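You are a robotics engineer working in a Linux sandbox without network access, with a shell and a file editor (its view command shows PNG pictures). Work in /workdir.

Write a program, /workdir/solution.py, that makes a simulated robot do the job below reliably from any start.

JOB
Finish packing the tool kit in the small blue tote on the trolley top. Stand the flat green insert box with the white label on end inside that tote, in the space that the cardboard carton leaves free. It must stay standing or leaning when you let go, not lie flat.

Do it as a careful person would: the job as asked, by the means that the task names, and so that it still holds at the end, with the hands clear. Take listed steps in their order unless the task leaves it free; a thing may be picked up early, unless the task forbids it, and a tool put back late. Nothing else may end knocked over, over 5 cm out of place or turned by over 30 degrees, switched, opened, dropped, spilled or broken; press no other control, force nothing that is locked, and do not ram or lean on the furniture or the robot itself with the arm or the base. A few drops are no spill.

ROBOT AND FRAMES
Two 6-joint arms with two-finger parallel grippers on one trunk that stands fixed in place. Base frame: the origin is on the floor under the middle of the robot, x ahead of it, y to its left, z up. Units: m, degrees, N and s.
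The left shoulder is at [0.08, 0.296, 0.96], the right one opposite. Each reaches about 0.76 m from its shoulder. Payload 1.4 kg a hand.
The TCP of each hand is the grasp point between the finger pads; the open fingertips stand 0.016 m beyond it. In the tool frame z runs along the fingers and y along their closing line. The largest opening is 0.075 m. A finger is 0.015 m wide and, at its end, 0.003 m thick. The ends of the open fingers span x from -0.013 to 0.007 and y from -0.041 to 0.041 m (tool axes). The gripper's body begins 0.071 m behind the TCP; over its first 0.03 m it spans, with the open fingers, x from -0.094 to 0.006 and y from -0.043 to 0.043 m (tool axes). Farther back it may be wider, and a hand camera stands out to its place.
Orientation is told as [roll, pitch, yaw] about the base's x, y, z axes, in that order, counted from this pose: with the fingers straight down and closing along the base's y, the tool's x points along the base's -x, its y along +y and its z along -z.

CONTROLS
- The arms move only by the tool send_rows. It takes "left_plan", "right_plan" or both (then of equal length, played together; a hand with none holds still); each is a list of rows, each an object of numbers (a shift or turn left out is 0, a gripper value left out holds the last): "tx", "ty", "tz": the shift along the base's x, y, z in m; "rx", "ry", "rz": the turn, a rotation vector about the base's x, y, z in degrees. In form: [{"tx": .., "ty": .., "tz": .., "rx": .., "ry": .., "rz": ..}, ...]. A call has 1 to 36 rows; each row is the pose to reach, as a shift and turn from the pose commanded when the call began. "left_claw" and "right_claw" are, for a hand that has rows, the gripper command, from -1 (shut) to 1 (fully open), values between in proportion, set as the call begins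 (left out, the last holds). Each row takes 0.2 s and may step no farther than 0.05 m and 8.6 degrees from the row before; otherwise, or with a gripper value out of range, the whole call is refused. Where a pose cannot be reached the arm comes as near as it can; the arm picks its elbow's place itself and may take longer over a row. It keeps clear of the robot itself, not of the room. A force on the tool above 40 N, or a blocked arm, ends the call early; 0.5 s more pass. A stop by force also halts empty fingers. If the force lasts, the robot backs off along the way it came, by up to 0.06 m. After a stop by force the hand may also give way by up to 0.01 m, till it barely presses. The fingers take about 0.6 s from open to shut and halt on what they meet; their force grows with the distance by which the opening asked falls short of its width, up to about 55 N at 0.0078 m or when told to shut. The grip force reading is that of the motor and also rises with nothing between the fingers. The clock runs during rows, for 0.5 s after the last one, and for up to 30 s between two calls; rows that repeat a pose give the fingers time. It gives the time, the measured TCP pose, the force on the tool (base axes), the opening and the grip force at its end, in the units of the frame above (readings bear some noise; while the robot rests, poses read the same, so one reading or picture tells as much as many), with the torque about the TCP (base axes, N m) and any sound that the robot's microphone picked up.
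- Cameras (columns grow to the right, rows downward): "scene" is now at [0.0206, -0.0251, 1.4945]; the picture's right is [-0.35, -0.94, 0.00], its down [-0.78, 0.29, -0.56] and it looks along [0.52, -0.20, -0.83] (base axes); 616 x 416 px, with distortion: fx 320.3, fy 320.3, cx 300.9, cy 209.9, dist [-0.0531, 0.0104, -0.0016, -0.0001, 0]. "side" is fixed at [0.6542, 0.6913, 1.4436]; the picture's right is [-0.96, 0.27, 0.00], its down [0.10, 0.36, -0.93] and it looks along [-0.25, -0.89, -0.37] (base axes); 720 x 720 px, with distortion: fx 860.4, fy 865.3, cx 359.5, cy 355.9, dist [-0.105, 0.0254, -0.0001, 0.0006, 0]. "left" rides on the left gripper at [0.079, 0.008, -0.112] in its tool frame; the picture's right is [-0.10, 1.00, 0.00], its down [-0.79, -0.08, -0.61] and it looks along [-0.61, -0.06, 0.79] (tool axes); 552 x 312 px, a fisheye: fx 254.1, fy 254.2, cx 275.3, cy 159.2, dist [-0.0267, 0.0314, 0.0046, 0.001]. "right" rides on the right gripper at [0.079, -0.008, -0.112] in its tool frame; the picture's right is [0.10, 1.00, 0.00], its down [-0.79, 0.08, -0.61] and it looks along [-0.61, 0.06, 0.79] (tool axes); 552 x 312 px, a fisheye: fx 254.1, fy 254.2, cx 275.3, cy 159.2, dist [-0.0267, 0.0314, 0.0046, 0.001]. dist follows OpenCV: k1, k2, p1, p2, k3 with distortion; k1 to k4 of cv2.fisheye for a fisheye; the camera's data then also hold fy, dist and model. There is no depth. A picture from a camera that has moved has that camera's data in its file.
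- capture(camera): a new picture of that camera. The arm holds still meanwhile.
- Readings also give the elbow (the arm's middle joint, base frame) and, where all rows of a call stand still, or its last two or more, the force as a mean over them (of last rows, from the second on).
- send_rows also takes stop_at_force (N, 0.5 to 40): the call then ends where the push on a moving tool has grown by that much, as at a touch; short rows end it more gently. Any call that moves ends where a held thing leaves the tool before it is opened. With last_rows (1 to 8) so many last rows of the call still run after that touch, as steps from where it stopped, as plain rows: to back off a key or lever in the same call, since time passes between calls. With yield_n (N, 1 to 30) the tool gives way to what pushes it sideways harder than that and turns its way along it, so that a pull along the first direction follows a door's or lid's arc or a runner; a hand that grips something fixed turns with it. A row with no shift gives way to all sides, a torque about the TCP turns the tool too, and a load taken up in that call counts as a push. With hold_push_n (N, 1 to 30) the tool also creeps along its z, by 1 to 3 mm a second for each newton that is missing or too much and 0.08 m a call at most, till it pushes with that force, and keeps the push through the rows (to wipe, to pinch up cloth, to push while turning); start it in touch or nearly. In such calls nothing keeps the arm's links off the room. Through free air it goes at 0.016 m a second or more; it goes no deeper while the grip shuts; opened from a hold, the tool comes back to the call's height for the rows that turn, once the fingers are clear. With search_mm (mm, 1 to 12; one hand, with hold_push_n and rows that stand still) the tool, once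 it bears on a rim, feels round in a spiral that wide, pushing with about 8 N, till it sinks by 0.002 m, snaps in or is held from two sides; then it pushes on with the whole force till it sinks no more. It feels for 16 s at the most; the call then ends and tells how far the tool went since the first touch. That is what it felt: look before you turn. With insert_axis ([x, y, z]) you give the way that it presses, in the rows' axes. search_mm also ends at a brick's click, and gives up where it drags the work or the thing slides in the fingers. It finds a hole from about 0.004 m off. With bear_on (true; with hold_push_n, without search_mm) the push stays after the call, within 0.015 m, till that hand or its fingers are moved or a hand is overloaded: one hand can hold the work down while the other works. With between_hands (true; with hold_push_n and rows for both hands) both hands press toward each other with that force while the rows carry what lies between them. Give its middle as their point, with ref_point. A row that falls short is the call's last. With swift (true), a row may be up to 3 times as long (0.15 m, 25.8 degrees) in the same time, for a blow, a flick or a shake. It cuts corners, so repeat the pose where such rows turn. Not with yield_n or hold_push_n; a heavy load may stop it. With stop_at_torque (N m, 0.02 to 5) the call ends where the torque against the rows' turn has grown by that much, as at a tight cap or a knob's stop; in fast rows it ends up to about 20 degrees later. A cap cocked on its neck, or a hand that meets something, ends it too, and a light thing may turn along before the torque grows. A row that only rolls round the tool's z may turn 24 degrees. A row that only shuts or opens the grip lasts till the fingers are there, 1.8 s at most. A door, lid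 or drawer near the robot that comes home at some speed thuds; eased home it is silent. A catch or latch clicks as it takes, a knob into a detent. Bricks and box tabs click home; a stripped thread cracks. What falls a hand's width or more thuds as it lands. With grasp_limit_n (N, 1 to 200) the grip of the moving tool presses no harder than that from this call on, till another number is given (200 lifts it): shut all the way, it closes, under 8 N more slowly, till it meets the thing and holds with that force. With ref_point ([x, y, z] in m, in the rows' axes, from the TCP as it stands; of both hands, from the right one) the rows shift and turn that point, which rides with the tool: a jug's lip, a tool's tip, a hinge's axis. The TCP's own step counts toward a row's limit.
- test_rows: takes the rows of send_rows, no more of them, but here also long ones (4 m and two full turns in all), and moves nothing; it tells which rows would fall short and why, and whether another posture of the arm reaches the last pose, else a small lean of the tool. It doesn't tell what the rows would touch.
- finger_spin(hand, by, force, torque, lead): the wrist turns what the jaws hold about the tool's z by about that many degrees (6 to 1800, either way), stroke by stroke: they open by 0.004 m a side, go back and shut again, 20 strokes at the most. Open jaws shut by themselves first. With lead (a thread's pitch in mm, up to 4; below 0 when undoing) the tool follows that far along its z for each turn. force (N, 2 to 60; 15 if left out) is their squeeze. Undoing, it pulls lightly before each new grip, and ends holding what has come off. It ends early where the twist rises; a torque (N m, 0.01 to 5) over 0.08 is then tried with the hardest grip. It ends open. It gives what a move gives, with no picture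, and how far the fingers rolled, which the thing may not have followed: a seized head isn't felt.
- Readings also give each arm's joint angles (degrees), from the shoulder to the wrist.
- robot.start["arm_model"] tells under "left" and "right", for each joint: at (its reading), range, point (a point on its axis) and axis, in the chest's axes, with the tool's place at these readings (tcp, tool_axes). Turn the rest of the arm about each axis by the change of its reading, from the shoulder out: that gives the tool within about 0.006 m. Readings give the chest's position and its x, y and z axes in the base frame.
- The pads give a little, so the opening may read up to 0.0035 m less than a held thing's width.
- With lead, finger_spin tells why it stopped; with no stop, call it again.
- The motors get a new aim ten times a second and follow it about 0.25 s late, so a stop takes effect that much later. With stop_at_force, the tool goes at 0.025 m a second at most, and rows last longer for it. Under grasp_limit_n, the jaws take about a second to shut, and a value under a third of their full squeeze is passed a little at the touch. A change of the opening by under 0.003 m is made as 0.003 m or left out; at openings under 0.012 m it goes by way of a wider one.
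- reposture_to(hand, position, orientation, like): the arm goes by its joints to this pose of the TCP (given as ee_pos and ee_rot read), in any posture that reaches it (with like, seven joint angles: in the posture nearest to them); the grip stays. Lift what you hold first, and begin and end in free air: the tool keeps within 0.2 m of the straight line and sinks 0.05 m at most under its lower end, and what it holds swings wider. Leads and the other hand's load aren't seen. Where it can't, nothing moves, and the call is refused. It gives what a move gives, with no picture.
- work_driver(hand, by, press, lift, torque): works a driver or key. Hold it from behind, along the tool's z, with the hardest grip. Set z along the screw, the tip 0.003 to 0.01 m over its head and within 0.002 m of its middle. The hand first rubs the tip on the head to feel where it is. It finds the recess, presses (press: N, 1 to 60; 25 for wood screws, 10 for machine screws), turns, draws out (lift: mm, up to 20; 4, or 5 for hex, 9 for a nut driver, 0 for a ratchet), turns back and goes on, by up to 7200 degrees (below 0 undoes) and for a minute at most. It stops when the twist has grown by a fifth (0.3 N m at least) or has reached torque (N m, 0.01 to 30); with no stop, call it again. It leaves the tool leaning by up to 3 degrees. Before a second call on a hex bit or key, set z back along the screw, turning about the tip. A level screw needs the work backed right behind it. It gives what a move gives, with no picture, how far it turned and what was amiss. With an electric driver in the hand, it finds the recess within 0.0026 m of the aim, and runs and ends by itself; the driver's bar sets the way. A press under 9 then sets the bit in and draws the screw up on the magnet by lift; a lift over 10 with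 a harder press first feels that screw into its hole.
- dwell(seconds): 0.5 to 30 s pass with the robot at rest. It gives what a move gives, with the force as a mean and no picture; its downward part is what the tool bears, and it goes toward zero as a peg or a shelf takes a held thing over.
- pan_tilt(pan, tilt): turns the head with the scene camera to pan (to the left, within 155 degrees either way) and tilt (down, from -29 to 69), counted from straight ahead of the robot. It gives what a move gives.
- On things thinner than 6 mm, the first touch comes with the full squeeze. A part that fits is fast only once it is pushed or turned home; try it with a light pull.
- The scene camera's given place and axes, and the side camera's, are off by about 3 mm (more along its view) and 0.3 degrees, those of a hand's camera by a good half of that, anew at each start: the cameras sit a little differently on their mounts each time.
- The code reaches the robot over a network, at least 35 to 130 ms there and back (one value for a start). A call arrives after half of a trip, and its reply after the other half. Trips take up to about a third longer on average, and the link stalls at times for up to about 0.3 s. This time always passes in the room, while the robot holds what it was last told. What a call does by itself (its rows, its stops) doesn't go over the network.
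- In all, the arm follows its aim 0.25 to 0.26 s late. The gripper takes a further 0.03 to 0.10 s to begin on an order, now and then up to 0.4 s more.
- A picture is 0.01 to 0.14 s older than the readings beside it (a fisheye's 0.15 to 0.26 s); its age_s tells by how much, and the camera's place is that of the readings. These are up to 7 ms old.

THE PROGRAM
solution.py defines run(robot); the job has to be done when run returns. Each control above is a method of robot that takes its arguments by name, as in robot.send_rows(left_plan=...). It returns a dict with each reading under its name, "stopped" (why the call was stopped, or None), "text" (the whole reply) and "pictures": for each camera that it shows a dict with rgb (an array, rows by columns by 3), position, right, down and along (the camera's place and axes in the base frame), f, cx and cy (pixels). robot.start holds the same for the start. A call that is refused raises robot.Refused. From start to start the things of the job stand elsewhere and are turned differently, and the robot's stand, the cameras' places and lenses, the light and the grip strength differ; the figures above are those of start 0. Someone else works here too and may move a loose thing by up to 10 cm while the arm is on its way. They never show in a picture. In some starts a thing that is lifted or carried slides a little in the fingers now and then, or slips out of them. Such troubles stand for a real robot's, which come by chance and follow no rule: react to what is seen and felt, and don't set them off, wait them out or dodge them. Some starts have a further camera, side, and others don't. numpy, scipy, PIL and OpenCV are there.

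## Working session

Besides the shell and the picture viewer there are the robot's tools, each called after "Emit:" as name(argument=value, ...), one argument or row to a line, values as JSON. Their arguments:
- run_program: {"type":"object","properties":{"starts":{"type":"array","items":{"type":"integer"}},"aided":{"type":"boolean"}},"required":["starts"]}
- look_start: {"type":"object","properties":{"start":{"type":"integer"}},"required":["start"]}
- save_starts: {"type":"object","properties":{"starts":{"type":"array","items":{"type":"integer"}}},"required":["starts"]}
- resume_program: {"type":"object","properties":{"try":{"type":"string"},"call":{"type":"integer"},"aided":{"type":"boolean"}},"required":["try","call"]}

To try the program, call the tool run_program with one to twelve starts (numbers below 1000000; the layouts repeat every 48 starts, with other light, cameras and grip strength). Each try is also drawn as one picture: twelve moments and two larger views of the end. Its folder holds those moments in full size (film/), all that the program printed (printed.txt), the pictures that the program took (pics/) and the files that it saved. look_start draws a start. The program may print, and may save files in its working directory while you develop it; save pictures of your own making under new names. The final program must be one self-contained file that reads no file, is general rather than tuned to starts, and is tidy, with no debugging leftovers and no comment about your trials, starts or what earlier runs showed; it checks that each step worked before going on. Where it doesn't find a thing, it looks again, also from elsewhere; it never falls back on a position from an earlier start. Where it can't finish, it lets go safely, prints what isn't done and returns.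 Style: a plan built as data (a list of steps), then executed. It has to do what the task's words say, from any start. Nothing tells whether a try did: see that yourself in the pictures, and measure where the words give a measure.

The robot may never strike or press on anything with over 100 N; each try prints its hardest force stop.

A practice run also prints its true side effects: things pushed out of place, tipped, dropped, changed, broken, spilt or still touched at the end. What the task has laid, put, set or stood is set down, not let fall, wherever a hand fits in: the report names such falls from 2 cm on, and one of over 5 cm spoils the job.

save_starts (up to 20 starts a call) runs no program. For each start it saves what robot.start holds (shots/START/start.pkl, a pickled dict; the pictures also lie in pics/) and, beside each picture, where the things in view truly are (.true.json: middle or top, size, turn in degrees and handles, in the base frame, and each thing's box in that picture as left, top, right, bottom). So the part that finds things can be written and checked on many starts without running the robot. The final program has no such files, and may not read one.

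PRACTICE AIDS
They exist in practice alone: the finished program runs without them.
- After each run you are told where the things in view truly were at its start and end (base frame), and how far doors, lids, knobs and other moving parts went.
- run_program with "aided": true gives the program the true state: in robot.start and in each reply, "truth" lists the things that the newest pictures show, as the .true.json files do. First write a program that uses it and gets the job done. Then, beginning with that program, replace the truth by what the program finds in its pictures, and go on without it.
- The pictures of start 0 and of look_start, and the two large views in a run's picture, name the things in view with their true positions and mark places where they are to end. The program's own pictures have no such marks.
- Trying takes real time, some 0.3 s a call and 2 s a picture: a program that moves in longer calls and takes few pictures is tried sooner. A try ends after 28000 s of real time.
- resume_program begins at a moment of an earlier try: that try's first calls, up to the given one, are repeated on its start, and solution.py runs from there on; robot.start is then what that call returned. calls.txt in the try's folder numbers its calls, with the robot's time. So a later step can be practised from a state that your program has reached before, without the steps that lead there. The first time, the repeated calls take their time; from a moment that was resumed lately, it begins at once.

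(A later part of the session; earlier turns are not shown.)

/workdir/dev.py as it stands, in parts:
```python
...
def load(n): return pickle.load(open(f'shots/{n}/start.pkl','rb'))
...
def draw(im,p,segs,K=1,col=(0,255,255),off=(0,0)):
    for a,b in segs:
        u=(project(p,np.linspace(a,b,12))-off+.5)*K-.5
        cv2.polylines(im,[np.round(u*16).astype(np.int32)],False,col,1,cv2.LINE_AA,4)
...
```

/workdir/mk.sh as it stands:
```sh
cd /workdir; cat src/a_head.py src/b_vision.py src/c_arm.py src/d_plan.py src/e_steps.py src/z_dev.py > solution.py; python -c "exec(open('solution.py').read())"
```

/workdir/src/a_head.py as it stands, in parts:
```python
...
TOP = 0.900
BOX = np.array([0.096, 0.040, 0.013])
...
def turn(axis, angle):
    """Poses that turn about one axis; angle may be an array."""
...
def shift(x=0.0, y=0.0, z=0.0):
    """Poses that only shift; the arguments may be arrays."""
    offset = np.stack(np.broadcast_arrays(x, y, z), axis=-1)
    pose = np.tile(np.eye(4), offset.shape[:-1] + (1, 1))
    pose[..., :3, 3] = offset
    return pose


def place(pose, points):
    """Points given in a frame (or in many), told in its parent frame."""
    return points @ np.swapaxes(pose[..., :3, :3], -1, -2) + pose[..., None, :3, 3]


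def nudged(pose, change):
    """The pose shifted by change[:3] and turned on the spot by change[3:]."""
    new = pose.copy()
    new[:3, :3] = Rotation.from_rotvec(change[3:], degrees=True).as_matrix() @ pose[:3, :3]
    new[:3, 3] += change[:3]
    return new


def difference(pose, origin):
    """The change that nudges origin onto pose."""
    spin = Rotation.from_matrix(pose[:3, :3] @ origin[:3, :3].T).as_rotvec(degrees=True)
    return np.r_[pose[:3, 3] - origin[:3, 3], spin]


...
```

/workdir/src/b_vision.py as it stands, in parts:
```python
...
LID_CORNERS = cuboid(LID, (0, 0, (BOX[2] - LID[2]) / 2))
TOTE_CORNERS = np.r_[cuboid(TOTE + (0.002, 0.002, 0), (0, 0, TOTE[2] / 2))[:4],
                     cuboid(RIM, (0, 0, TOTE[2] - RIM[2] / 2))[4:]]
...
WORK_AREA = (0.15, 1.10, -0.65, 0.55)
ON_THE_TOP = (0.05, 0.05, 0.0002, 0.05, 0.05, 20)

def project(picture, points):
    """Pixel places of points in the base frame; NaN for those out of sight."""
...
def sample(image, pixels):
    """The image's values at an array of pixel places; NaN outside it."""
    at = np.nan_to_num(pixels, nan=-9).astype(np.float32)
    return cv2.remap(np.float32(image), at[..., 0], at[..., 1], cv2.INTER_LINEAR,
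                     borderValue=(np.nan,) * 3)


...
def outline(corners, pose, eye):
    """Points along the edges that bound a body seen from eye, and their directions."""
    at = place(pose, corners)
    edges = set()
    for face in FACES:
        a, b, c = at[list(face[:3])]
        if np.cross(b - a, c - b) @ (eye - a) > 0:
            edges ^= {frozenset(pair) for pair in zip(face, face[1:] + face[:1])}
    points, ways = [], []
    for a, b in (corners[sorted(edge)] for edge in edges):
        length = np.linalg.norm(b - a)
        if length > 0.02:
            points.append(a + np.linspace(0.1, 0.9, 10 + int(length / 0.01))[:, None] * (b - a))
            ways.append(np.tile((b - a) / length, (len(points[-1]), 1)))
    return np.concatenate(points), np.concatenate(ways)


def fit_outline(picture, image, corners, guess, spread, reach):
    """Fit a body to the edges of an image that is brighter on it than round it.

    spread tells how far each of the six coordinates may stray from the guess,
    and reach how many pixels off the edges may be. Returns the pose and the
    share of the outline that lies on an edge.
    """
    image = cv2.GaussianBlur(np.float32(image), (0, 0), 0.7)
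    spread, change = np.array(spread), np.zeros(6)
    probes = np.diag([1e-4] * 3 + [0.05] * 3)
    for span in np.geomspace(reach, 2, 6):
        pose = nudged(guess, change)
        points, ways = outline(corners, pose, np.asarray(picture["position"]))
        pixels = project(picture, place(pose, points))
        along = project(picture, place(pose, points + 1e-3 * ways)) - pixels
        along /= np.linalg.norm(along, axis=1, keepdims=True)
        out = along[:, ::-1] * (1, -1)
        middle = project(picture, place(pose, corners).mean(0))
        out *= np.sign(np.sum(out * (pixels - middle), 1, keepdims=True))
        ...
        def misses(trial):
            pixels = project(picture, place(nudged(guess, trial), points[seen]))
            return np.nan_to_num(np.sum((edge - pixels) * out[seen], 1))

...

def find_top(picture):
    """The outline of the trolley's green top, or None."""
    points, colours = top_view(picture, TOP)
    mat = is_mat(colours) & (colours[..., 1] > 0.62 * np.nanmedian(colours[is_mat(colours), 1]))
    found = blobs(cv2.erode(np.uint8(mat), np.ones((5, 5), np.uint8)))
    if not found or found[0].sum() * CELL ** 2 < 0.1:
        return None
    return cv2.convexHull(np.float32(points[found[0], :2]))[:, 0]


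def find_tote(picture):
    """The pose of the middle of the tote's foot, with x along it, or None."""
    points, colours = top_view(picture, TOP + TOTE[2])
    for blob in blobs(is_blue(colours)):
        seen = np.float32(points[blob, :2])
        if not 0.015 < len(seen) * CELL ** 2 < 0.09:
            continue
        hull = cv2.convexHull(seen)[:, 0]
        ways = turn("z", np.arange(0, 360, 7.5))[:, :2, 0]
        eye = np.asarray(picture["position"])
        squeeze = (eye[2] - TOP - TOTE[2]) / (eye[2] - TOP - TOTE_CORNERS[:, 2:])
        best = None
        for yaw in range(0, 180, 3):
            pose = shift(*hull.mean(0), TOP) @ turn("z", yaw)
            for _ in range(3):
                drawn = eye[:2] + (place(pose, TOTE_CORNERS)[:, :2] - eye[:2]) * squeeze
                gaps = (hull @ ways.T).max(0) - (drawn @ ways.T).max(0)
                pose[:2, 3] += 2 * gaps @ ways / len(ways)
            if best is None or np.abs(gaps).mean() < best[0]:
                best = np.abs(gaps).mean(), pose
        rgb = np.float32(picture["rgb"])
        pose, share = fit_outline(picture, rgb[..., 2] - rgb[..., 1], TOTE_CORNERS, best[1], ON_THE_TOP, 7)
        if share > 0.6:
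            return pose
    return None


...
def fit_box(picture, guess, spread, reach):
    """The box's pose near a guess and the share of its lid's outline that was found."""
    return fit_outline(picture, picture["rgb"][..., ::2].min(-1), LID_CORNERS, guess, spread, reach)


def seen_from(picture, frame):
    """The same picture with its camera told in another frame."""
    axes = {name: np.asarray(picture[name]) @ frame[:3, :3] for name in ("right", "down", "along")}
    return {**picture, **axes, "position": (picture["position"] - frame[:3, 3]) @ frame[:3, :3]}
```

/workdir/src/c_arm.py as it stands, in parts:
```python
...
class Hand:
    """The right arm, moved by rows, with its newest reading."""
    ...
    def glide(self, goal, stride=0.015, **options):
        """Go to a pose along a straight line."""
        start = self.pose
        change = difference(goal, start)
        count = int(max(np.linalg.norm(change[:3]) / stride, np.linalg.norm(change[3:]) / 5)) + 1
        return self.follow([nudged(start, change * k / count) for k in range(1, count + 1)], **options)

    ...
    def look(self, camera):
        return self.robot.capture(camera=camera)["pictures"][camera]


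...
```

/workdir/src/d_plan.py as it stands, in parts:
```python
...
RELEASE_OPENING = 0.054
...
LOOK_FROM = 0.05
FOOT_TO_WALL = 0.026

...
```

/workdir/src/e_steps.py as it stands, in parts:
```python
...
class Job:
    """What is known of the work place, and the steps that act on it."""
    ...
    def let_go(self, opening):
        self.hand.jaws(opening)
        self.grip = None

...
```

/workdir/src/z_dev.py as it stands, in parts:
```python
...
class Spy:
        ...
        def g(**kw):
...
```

View /workdir/pics/m.png

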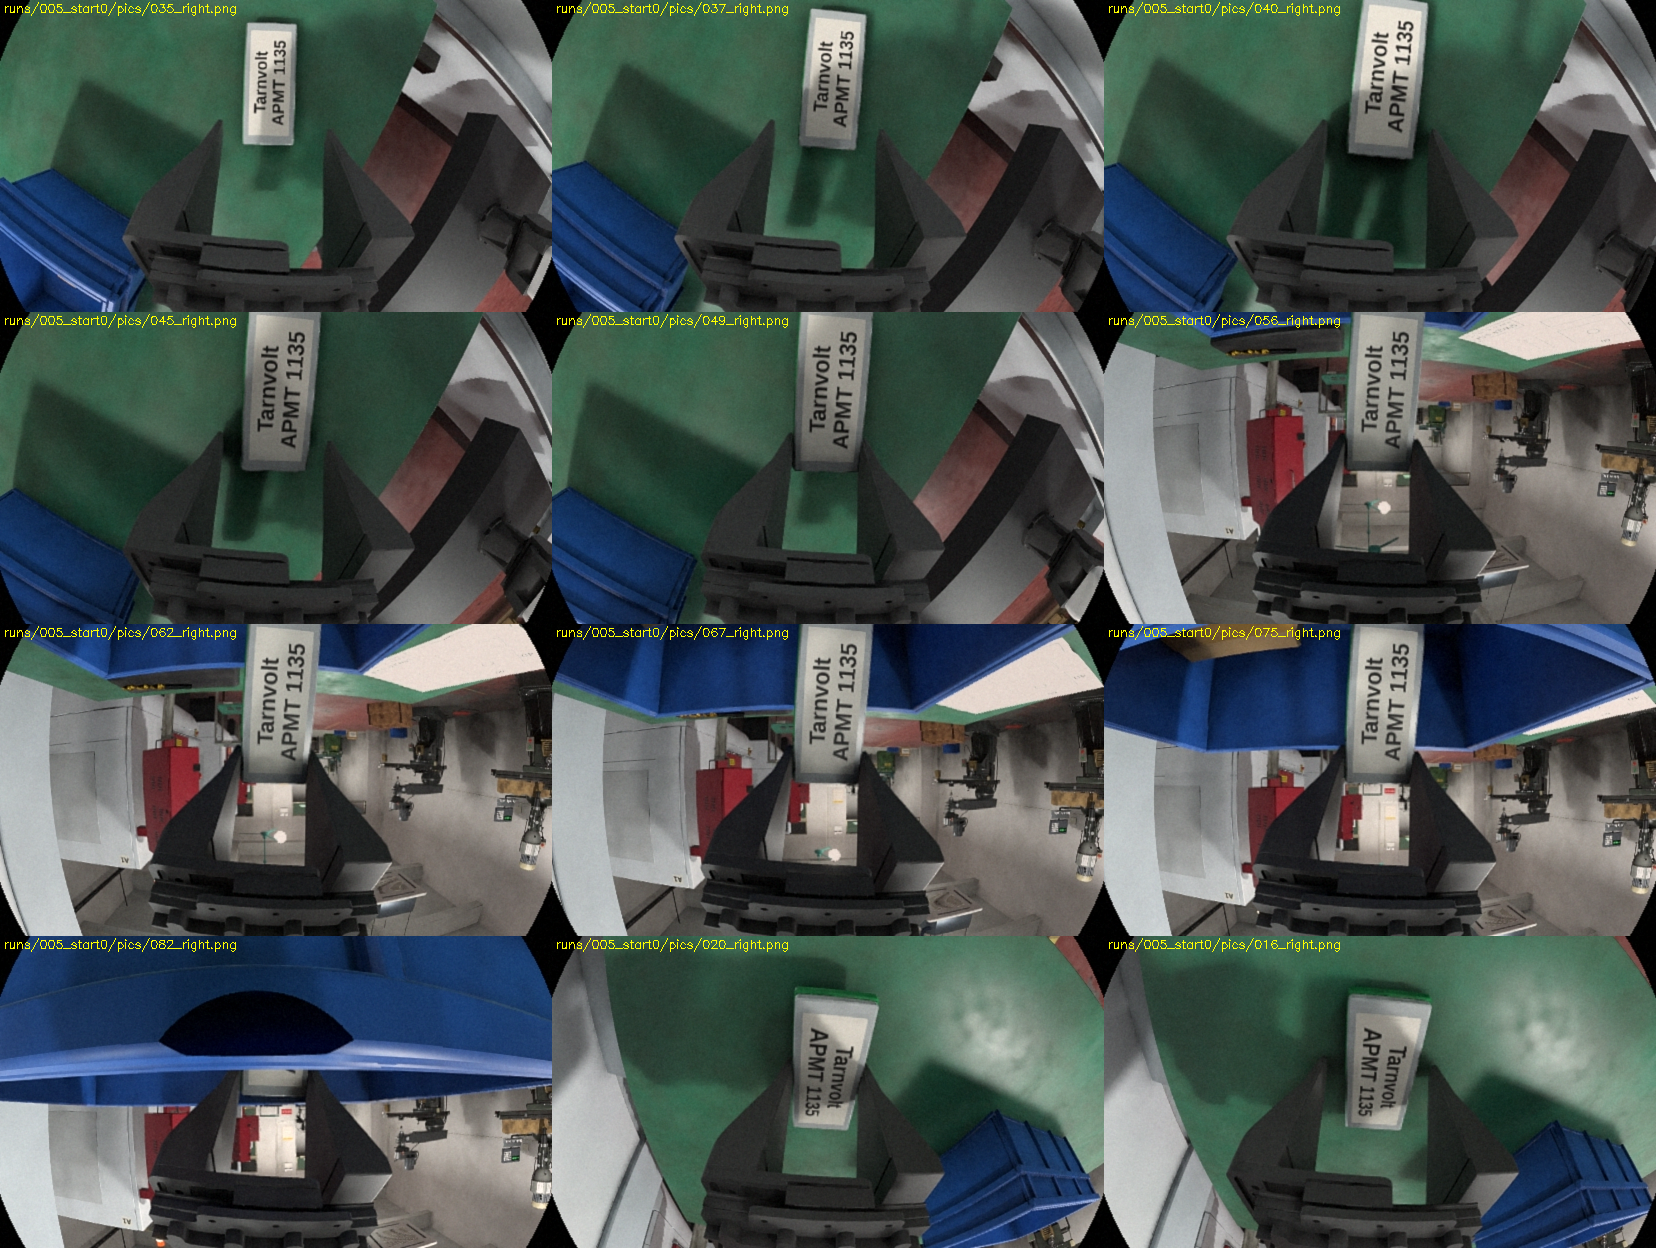

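View /workdir/pics/m2.png

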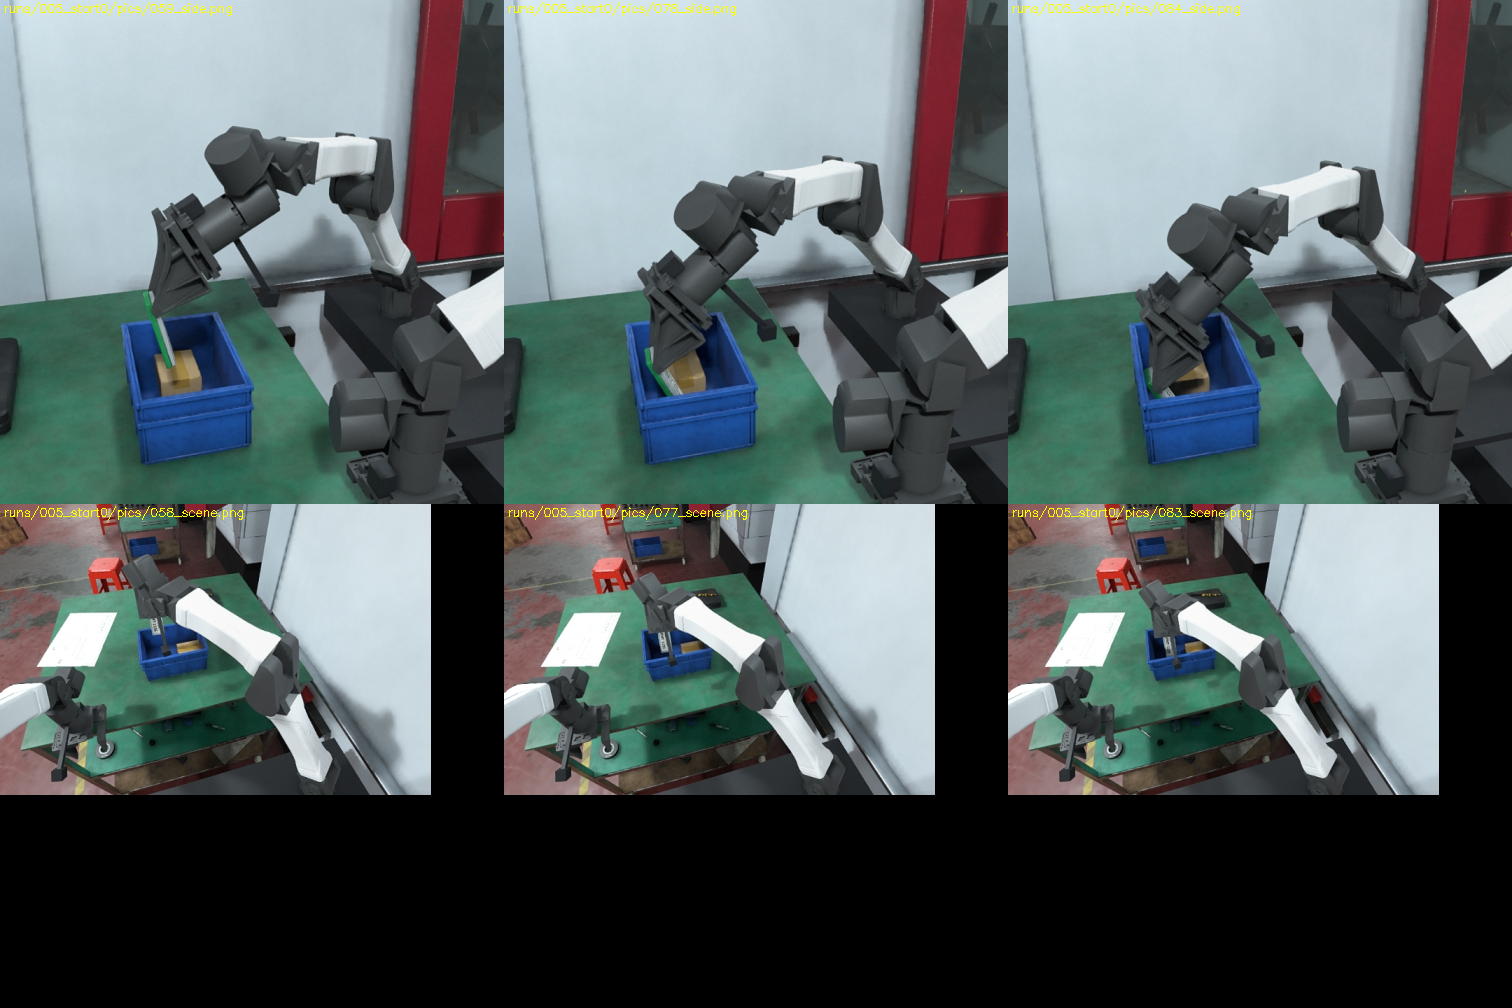

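```bash
cd /workdir; python - <<'EOF'
s=open('src/b_vision.py').read()
s=s.replace('''def fit_outline(picture''','''def improve(change, misses, spread, weigh):
    """One Gauss-Newton step on the change of a pose, held back by its spread."""
    miss = misses(change)
    slope = np.stack([(miss - misses(change + probe)) / probe.sum() for probe in PROBES], 1)
    known = np.isfinite(slope).all(1)
    slope, miss, weight = slope[known], miss[known], weigh(miss)[known]
    stiffness = np.array(spread) ** -2.0
    return change + np.linalg.solve(slope.T * weight @ slope + np.diag(stiffness),
                                    slope.T @ (weight * miss) - change * stiffness)


def fit_outline(picture''')
s=s.replace('''    spread, change = np.array(spread), np.zeros(6)
    probes = np.diag([1e-4] * 3 + [0.05] * 3)
    for span in np.geomspace(reach, 2, 6):''','''    change = np.zeros(6)
    for span in np.geomspace(reach, 2, 6):''')
a=s.index("            return np.nan_to_num(np.sum((edge - pixels)")
b=s.index("def find_top")
s=s[:a]+'''            return np.sum((edge - pixels) * out[seen], 1)

        trust = np.minimum(strength[seen] / 12, 1)
        for _ in range(4):
            change = improve(change, misses, spread, lambda miss: trust / (1 + (4 * miss / span) ** 2))
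    in_sight = np.isfinite(profile).all(1).sum()
    return nudged(guess, change), np.sum(np.abs(misses(change)) < 1) / max(in_sight, 0.3 * len(points))


'''+s[b:]
s=s.replace('''ON_THE_TOP =''','''LID_POINTS = np.stack(np.broadcast_arrays(*np.mgrid[-0.045:0.045:113j, -0.017:0.017:43j], BOX[2] / 2), -1)
PROBES = np.diag([2e-4] * 3 + [0.2] * 3)
ON_THE_TOP =''')
s=s.replace('''        rgb = np.float32(picture["rgb"])
        pose, share = fit_outline(picture, rgb[..., 2] - rgb[..., 1], TOTE_CORNERS, best[1], ON_THE_TOP, 7)
''','''        pose, share = fit_tote(picture, best[1], ON_THE_TOP, 7)
''')
s=s.replace('''def find_tote(picture)''','''def fit_tote(picture, guess, spread, reach):
    """The tote's pose near a guess and the share of its outline that was found."""
    return fit_outline(picture, np.float32(picture["rgb"]) @ (0, -1, 1), TOTE_CORNERS, guess, spread, reach)


def find_tote(picture)''')
s=s.replace('''def seen_from(''','''def lid_view(picture, pose):
    """The lid's log brightness, straightened, for a box at this pose."""
    return np.log(sample(picture["rgb"][..., 1], project(picture, place(pose, LID_POINTS))) + 8)


def lettering(view, blur):
    """The detail of a lid's view at one scale, free of light and shade."""
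    known = np.isfinite(view)
    fine, coarse = (cv2.GaussianBlur(np.nan_to_num(view), (0, 0), width)
                    / (cv2.GaussianBlur(np.float32(known), (0, 0), width) + 1e-6) for width in (blur, 3 * blur))
    detail = np.where(known, fine - coarse, np.nan).ravel()
    return detail / np.sqrt(np.nansum(detail ** 2) / (known.sum() + 1) + 1e-6)


def track_label(picture, label, guess, spread):
    """The box's pose at which an earlier view of its lid fits the picture, and their likeness."""
    change = np.zeros(6)
    for blur in (4, 2, 1):
        model = lettering(label, blur)

        def misses(trial):
            return model - lettering(lid_view(picture, nudged(guess, trial)), blur)

        for _ in range(6):
            change = improve(change, misses, spread, lambda miss: 0.2 / blur ** 2 / (1 + (2 * miss) ** 2))
    miss = misses(change)
    miss = miss[np.isfinite(miss)]
    return nudged(guess, change), 1 - np.mean(miss ** 2) / 2 if len(miss) > 0.4 * label.size else 0


def seen_from(''')
open('src/b_vision.py','w').write(s)
EOF
cat > lg.py <<'EOF'
exec(''.join(open('/workdir/src/'+f).read() for f in ('a_head.py','b_vision.py','c_arm.py','d_plan.py')))
import pickle,dev,time,sys
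np.set_printoptions(precision=4,suppress=True,linewidth=200)
class Log:
    def __init__(s,run): s.start,s.L=pickle.load(open(f'/workdir/runs/{run}/log.pkl','rb'))
    def pic(s,n):
        nm,kw,o=s.L[n-1]; return o['pictures'][kw['camera']]
    def hand(s,n):
        class R: start=s.start
        h=Hand(R)
        for nm,kw,o in s.L[:n]:
            if 'right_ee_pos' in o: h.reading=o
        return h
    def true(s,n,name='carbide insert box'):
        for t in s.L[n-1][2].get('truth',[]):
            if t['name']==name: return t
    def caps(s,cam): return [i+1 for i,(nm,kw,o) in enumerate(s.L) if nm=='capture' and kw['camera']==cam]
def wire(corners,pose):
    V=place(pose,corners); return [(V[a],V[b]) for a,b in [(0,1),(1,2),(2,3),(3,0),(4,5),(5,6),(6,7),(7,4),(0,4),(1,5),(2,6),(3,7)]]
def tiltof(g): return np.degrees(np.arctan2(-g[0,2],-g[2,2]))
def tile(ims,cols,out):
    h=max(i.shape[0] for i in ims); w=max(i.shape[1] for i in ims); rows=(len(ims)+cols-1)//cols
    M=np.zeros((rows*h,cols*w,3),np.uint8)
    for k,i in enumerate(ims): M[k//cols*h:k//cols*h+i.shape[0],k%cols*w:k%cols*w+i.shape[1]]=i
    cv2.imwrite(out,M)
EOF
cat > t5.py <<'EOF'
from lg import *
L=Log('005_start0')
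S=(0.02,0.02,0.008,4,4,10)
b=shift(0.4516,-0.294,0.9065)@turn('z',116.5)
p=L.pic(28); seen,sh=fit_box(p,shift(0,.008,0)@b,S,10); print(sh,difference(seen,b))
label=lid_view(p,seen); ims=[]
for n in (30,33,37):
    p=L.pic(n); t0=time.time(); seen,k=track_label(p,label,seen,S); g=np.linalg.inv(seen)@L.hand(n).pose
    print(n,'%.2f'%k,difference(seen,b),'grip',g[:3,3],'%.1f'%tiltof(g),'%.2fs'%(time.time()-t0))
    s2,sh=fit_box(p,seen,S,3); print('      outline',sh,difference(s2,b))
for n in (40,46,47,52,57,65,71):
    h=L.hand(n); p=seen_from(L.pic(n),h.pose); held,k=track_label(p,label,np.linalg.inv(g),(0.012,0.002,0.008,2,15,2)); g2=np.linalg.inv(held)
    print(n,'%.2f'%k,'grip',g2[:3,3],'%.1f'%tiltof(g2))
    if k>0.6: g=g2
    if n>40:
        T=shift(.552,-.03,TOP)@turn('z',90); p=L.pic(n)
        t2,sh=fit_tote(p,T,(0.012,0.012,0.012,5,5,5),45)
        bx=shift(.55,-.031,TOP)@turn('z',90)@np.linalg.inv(t2)@h.pose@np.linalg.inv(g); tr=L.true(n)
        print('     tote %.2f'%sh,difference(t2,T),'box',bx[:3,3],'%.1f'%np.degrees(np.arccos(bx[2,2])),'true',tr['centre'],tr['tilt'])
        im=dev.big(p,1); dev.draw(im,p,wire(TOTE_CORNERS,t2)[4:8]); dev.draw(im,p,wire(TOTE_CORNERS,T)[4:8],col=(0,0,255)); dev.draw(im,p,wire(LID_CORNERS,h.pose@np.linalg.inv(g))[4:8]); ims.append(im)
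tile(ims,3,'pics/m.png')
EOF
python t5.py
```

```text
1.0 [-0.0005  0.0088  0.0019  0.8183  0.386   3.0085]
30 0.97 [-0.002   0.0089  0.0005  2.3365 -0.4109  2.9309] grip [ 0.0425 -0.0027  0.0348] 27.7 0.09s
      outline 1.0 [-0.0019  0.0085 -0.0004  1.3806 -0.2817  3.2765]
33 0.97 [-0.0014  0.0061  0.0022  1.5855 -0.4065  2.573 ] grip [ 0.0412 -0.001   0.0099] 26.8 0.10s
      outline 1.0392156862745099 [-0.0013  0.0058  0.001   1.3727  0.6252  2.7368]
37 0.97 [-0.0006  0.0053  0.0015  1.7863 -1.892   2.6623] grip [ 0.0374 -0.0005  0.0129] 16.4 0.09s
      outline 1.0 [-0.0003  0.0051  0.0015  1.2083 -3.5275  2.885 ]
40 0.97 grip [ 0.0371 -0.0004  0.0124] 15.6
46 0.95 grip [ 0.0368 -0.0007  0.0126] 16.2
     tote 0.00 [0. 0. 0. 0. 0. 0.] box [0.5778 0.0047 1.0735] 80.7 true [0.582, 0.003, 1.059] 77
47 0.95 grip [ 0.0368 -0.0007  0.0127] 16.1
     tote 0.00 [0. 0. 0. 0. 0. 0.] box [0.5778 0.0047 1.0735] 80.6 true [0.582, 0.003, 1.059] 77
52 0.94 grip [ 0.0369 -0.0004  0.0125] 15.8
     tote 0.82 [ 0.0047 -0.001   0.0119 -1.2593 -2.972   1.4621] box [0.5819 0.0028 1.0361] 73.4 true [0.582, 0.004, 1.036] 73
57 0.94 grip [ 0.0369 -0.0003  0.0128] 16.2
     tote 0.87 [ 0.0046 -0.0006  0.0115 -1.0691 -2.9953  1.9899] box [0.5823 0.0023 1.0065] 69.9 true [0.582, 0.003, 1.006] 70
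65 0.94 grip [ 0.0372 -0.0003  0.0133] 16.3
     tote 0.87 [ 0.0031  0.0008  0.0115 -0.8246 -3.1741  2.1307] box [0.5837 0.0024 0.9797] 66.3 true [0.583, 0.002, 0.98] 66
71 0.10 grip [ 0.037  -0.0004  0.0122] 13.2Traceback (most recent call last):
  File "/workdir/t5.py", line 17, in <module>
    t2,sh=fit_tote(p,T,(0.012,0.012,0.012,5,5,5),45)
          ~~~~~~~~^^^^^^^^^^^^^^^^^^^^^^^^^^^^^^^^^^
  File "<string>", line 246, in fit_tote
  File "<string>", line 205, in fit_outline
  File "<string>", line 180, in outline
ValueError: need at least one array to concatenate
```

View /workdir/pics/m.png

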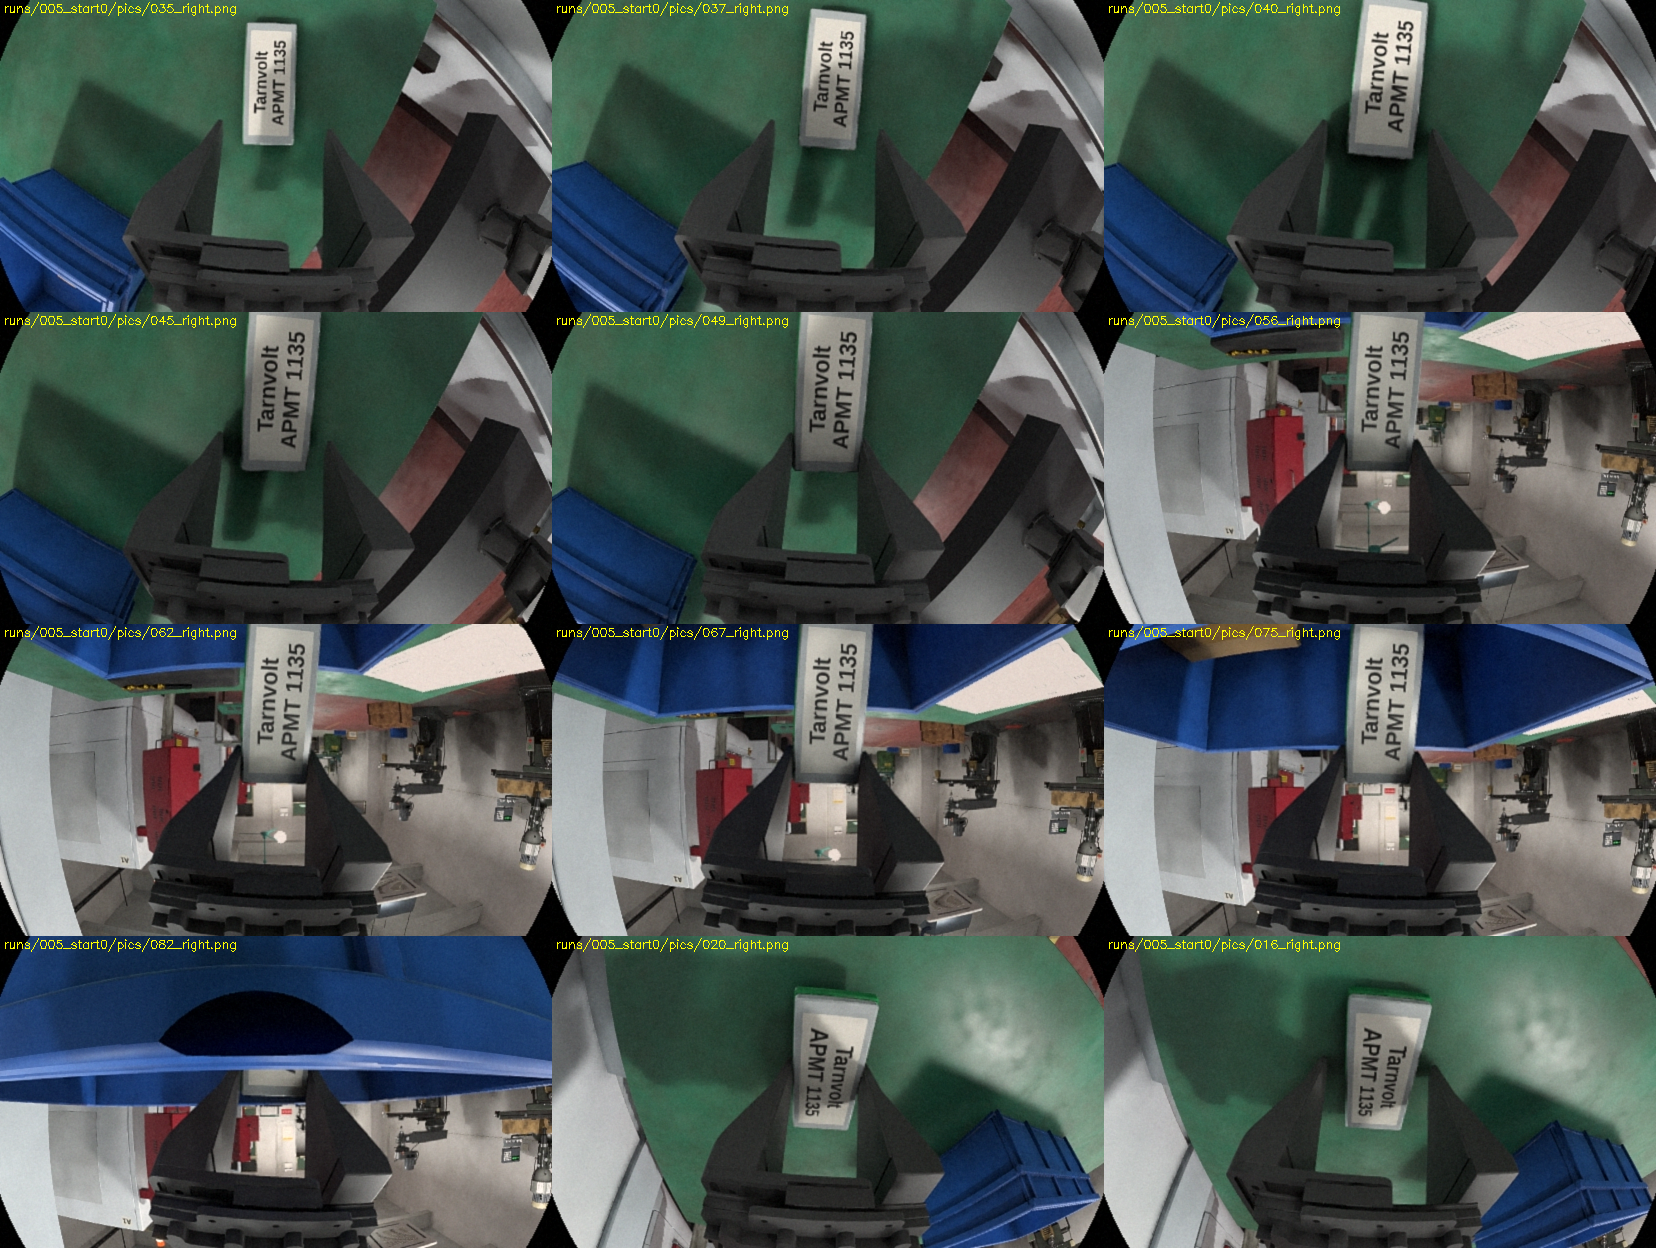

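```bash
cd /workdir; cat > src/z_tmp.py <<'EOF'
def run(robot):
    job=Job(robot); h=job.hand
    h.look('side')
    job.let_go(RELEASE_OPENING); h.look('side'); h.look('right')
    robot.dwell(seconds=3); h.look('side')
    h.glide(h.pose @ shift(z=-0.03), 0.008); h.look('side')
    robot.dwell(seconds=3); h.look('side')
EOF
cat src/a_head.py src/b_vision.py src/c_arm.py src/d_plan.py src/e_steps.py src/z_tmp.py src/z_dev.py > solution.py
```

```text
(no output)
```

Emit:
resume_program(
  try="005_start0",
  call=70,
  aided=true,
)

```text
start 0: the program ran to its end; ended at 91 s after 10 calls; force stops 0; side effects: none; picture: runs/006_start0/film.png
truly, at the start (base frame, m): carbide insert box middle [0.477, -0.297, 0.906], turned 14.0 degrees; small parts tote middle [0.55, -0.031, 0.95], turned -90.0 degrees; circlips carton middle [0.55, -0.086, 0.925], turned -90.0 degrees; hand tap middle [0.429, -0.148, 0.526], turned 60.0 degrees; flange nut middle [0.43, 0.135, 0.528], turned -90.0 degrees; ring gauge middle [0.45, 0.335, 0.528], turned -90.0 degrees; steel bush middle [0.5, -0.255, 0.54], turned -90.0 degrees; hand tap middle [0.498, 0.203, 0.524], turned 40.0 degrees
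truly, at the end (base frame, m): carbide insert box middle [0.567, 0.004, 0.911], turned 180.0 degrees; small parts tote middle [0.551, -0.031, 0.95], turned -90.0 degrees; circlips carton middle [0.55, -0.085, 0.925], turned -90.0 degrees; gauge case middle [0.85, -0.15, 0.917], turned -90.0 degrees; twist drill middle [0.856, -0.185, 0.94], turned -104.0 degrees; drawing middle [0.762, 0.31, 0.9], its own corners [[0.592, 0.247, 0.9], [0.879, 0.171, 0.901], [0.932, 0.374, 0.9], [0.645, 0.45, 0.899]], 100% lying open; flange nut middle [0.43, 0.135, 0.528], turned -90.0 degrees; ring gauge middle [0.45, 0.335, 0.528], turned -90.0 degrees; hand tap middle [0.498, 0.203, 0.524], turned 40.0 degrees; heavy steel block middle [0.56, 0.015, 0.555], turned -98.0 degrees
      [1 side] ('box', [0.588, 0.003, 0.951], 174.0, 62, [0.905, 0.997]) ('tote', [0.551, -0.031], -90.0)
      [3 side] ('box', [0.567, 0.004, 0.911], 180.0, 0, [0.905, 0.918]) ('tote', [0.551, -0.031], -90.0)
      [4 right] ('box', [0.567, 0.004, 0.911], 180.0, 0, [0.905, 0.918]) ('tote', [0.551, -0.031], -90.0)
      [6 side] ('box', [0.567, 0.004, 0.911], 180.0, 0, [0.905, 0.918]) ('tote', [0.551, -0.031], -90.0)
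      [8 side] ('box', [0.567, 0.004, 0.911], 180.0, 0, [0.905, 0.918]) ('tote', [0.551, -0.031], -90.0)
      [10 side] ('box', [0.567, 0.004, 0.911], 180.0, 0, [0.905, 0.918]) ('tote', [0.551, -0.031], -90.0)
```

```bash
cd /workdir; python - <<'EOF'
s=open('src/b_vision.py').read()
s=s.replace('''    points, ways = [], []
    for a, b in (corners[sorted(edge)] for edge in edges):''','''    points, ways = [], []
    for a, b in (corners[sorted(edge)] for edge in edges or [(4, 5)]):''')
s=s.replace('''    in_sight = np.isfinite(profile).all(1).sum()
''','''    in_sight = np.isfinite(profile[:, len(steps) // 2]).sum()
''')
open('src/b_vision.py','w').write(s)
s=open('src/d_plan.py').read()
s=s.replace("FOOT_TO_WALL = 0.026","FOOT_TO_WALL = 0.022")
open('src/d_plan.py','w').write(s)
EOF
python t3.py | head -9; python t5.py | tail -2
```

```text
0.5 -0.031 ['6:0.000', '10:0.000', '14:0.000', '18:0.006', '22:0.010', '26:0.014', '30:0.014'] [0.538 0.014 0.991] [ 42.  31.  82.  10. 127.  22.] [-0.015  0.     0.115  0.     0.     0.   ]
0.5 -0.081 ['6:0.000', '10:0.000', '14:0.000', '18:0.006', '22:0.010', '26:0.014', '30:0.014'] [ 0.538 -0.036  0.991] [ 37.  24.  93.   4. 123.  18.] [-0.015  0.     0.115  0.     0.     0.   ]
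0.55 -0.031 ['6:0.000', '10:0.000', '14:0.000', '18:0.006', '22:0.010', '26:0.014', '30:0.014'] [0.588 0.014 0.991] [ 38.  41.  67.  14. 124.  19.] [-0.03   0.     0.115  0.     0.     0.   ]
0.55 -0.081 ['6:0.000', '10:0.000', '14:0.000', '18:0.006', '22:0.010', '26:0.014', '30:0.014'] [ 0.588 -0.036  0.991] [ 34.  33.  80.   7. 120.  16.] [-0.015  0.     0.115  0.     0.     0.   ]
0.6 -0.031 ['6:0.000', '10:0.000', '14:0.000', '18:0.006', '22:0.010', '26:0.010', '30:0.000'] [0.638 0.014 0.991] [ 35.  53.  45.  22. 121.  17.] [-0.03   0.     0.115 -0.    -7.     0.   ]
0.6 -0.081 ['6:0.000', '10:0.000', '14:0.000', '18:0.006', '22:0.010', '26:0.014', '30:0.014'] [ 0.638 -0.036  0.991] [ 31.  44.  62.  13. 117.  14.] [-0.03   0.     0.115  0.     0.     0.   ]
0.63 -0.031 ['6:0.000', '10:0.000', '14:0.000', '18:0.006', '22:0.000', '26:0.000', '30:0.000'] [ 0.668 -0.011  0.991] [ 31.  59.  36.  26. 118.  15.] [-0.045  0.     0.115 -0.    -7.     0.   ]
0.66 -0.031 ['6:0.000', '10:0.000', '14:0.000', '18:0.000', '22:0.000', '26:0.000', '30:0.000'] [ 0.668 -0.011  0.991] [ 31.  59.  36.  26. 118.  15.] [-0.045  0.     0.115 -0.    -7.     0.   ]
0.6 0.03 ['6:0.000', '10:0.000', '14:0.000', '18:0.006', '22:0.000', '26:0.000', '30:0.000'] [0.635 0.045 0.99 ] [ 38.  59.  36.  24. 124.  18.] [-0.045  0.     0.115 -0.    -7.    -0.   ]
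71 0.10 grip [ 0.037  -0.0004  0.0122] 13.2
     tote 0.58 [-0.0072 -0.006  -0.0054 -1.1478  4.2562 -0.7665] box [0.5895 0.0112 0.9695] 71.7 true [0.588, 0.003, 0.951] 62
```

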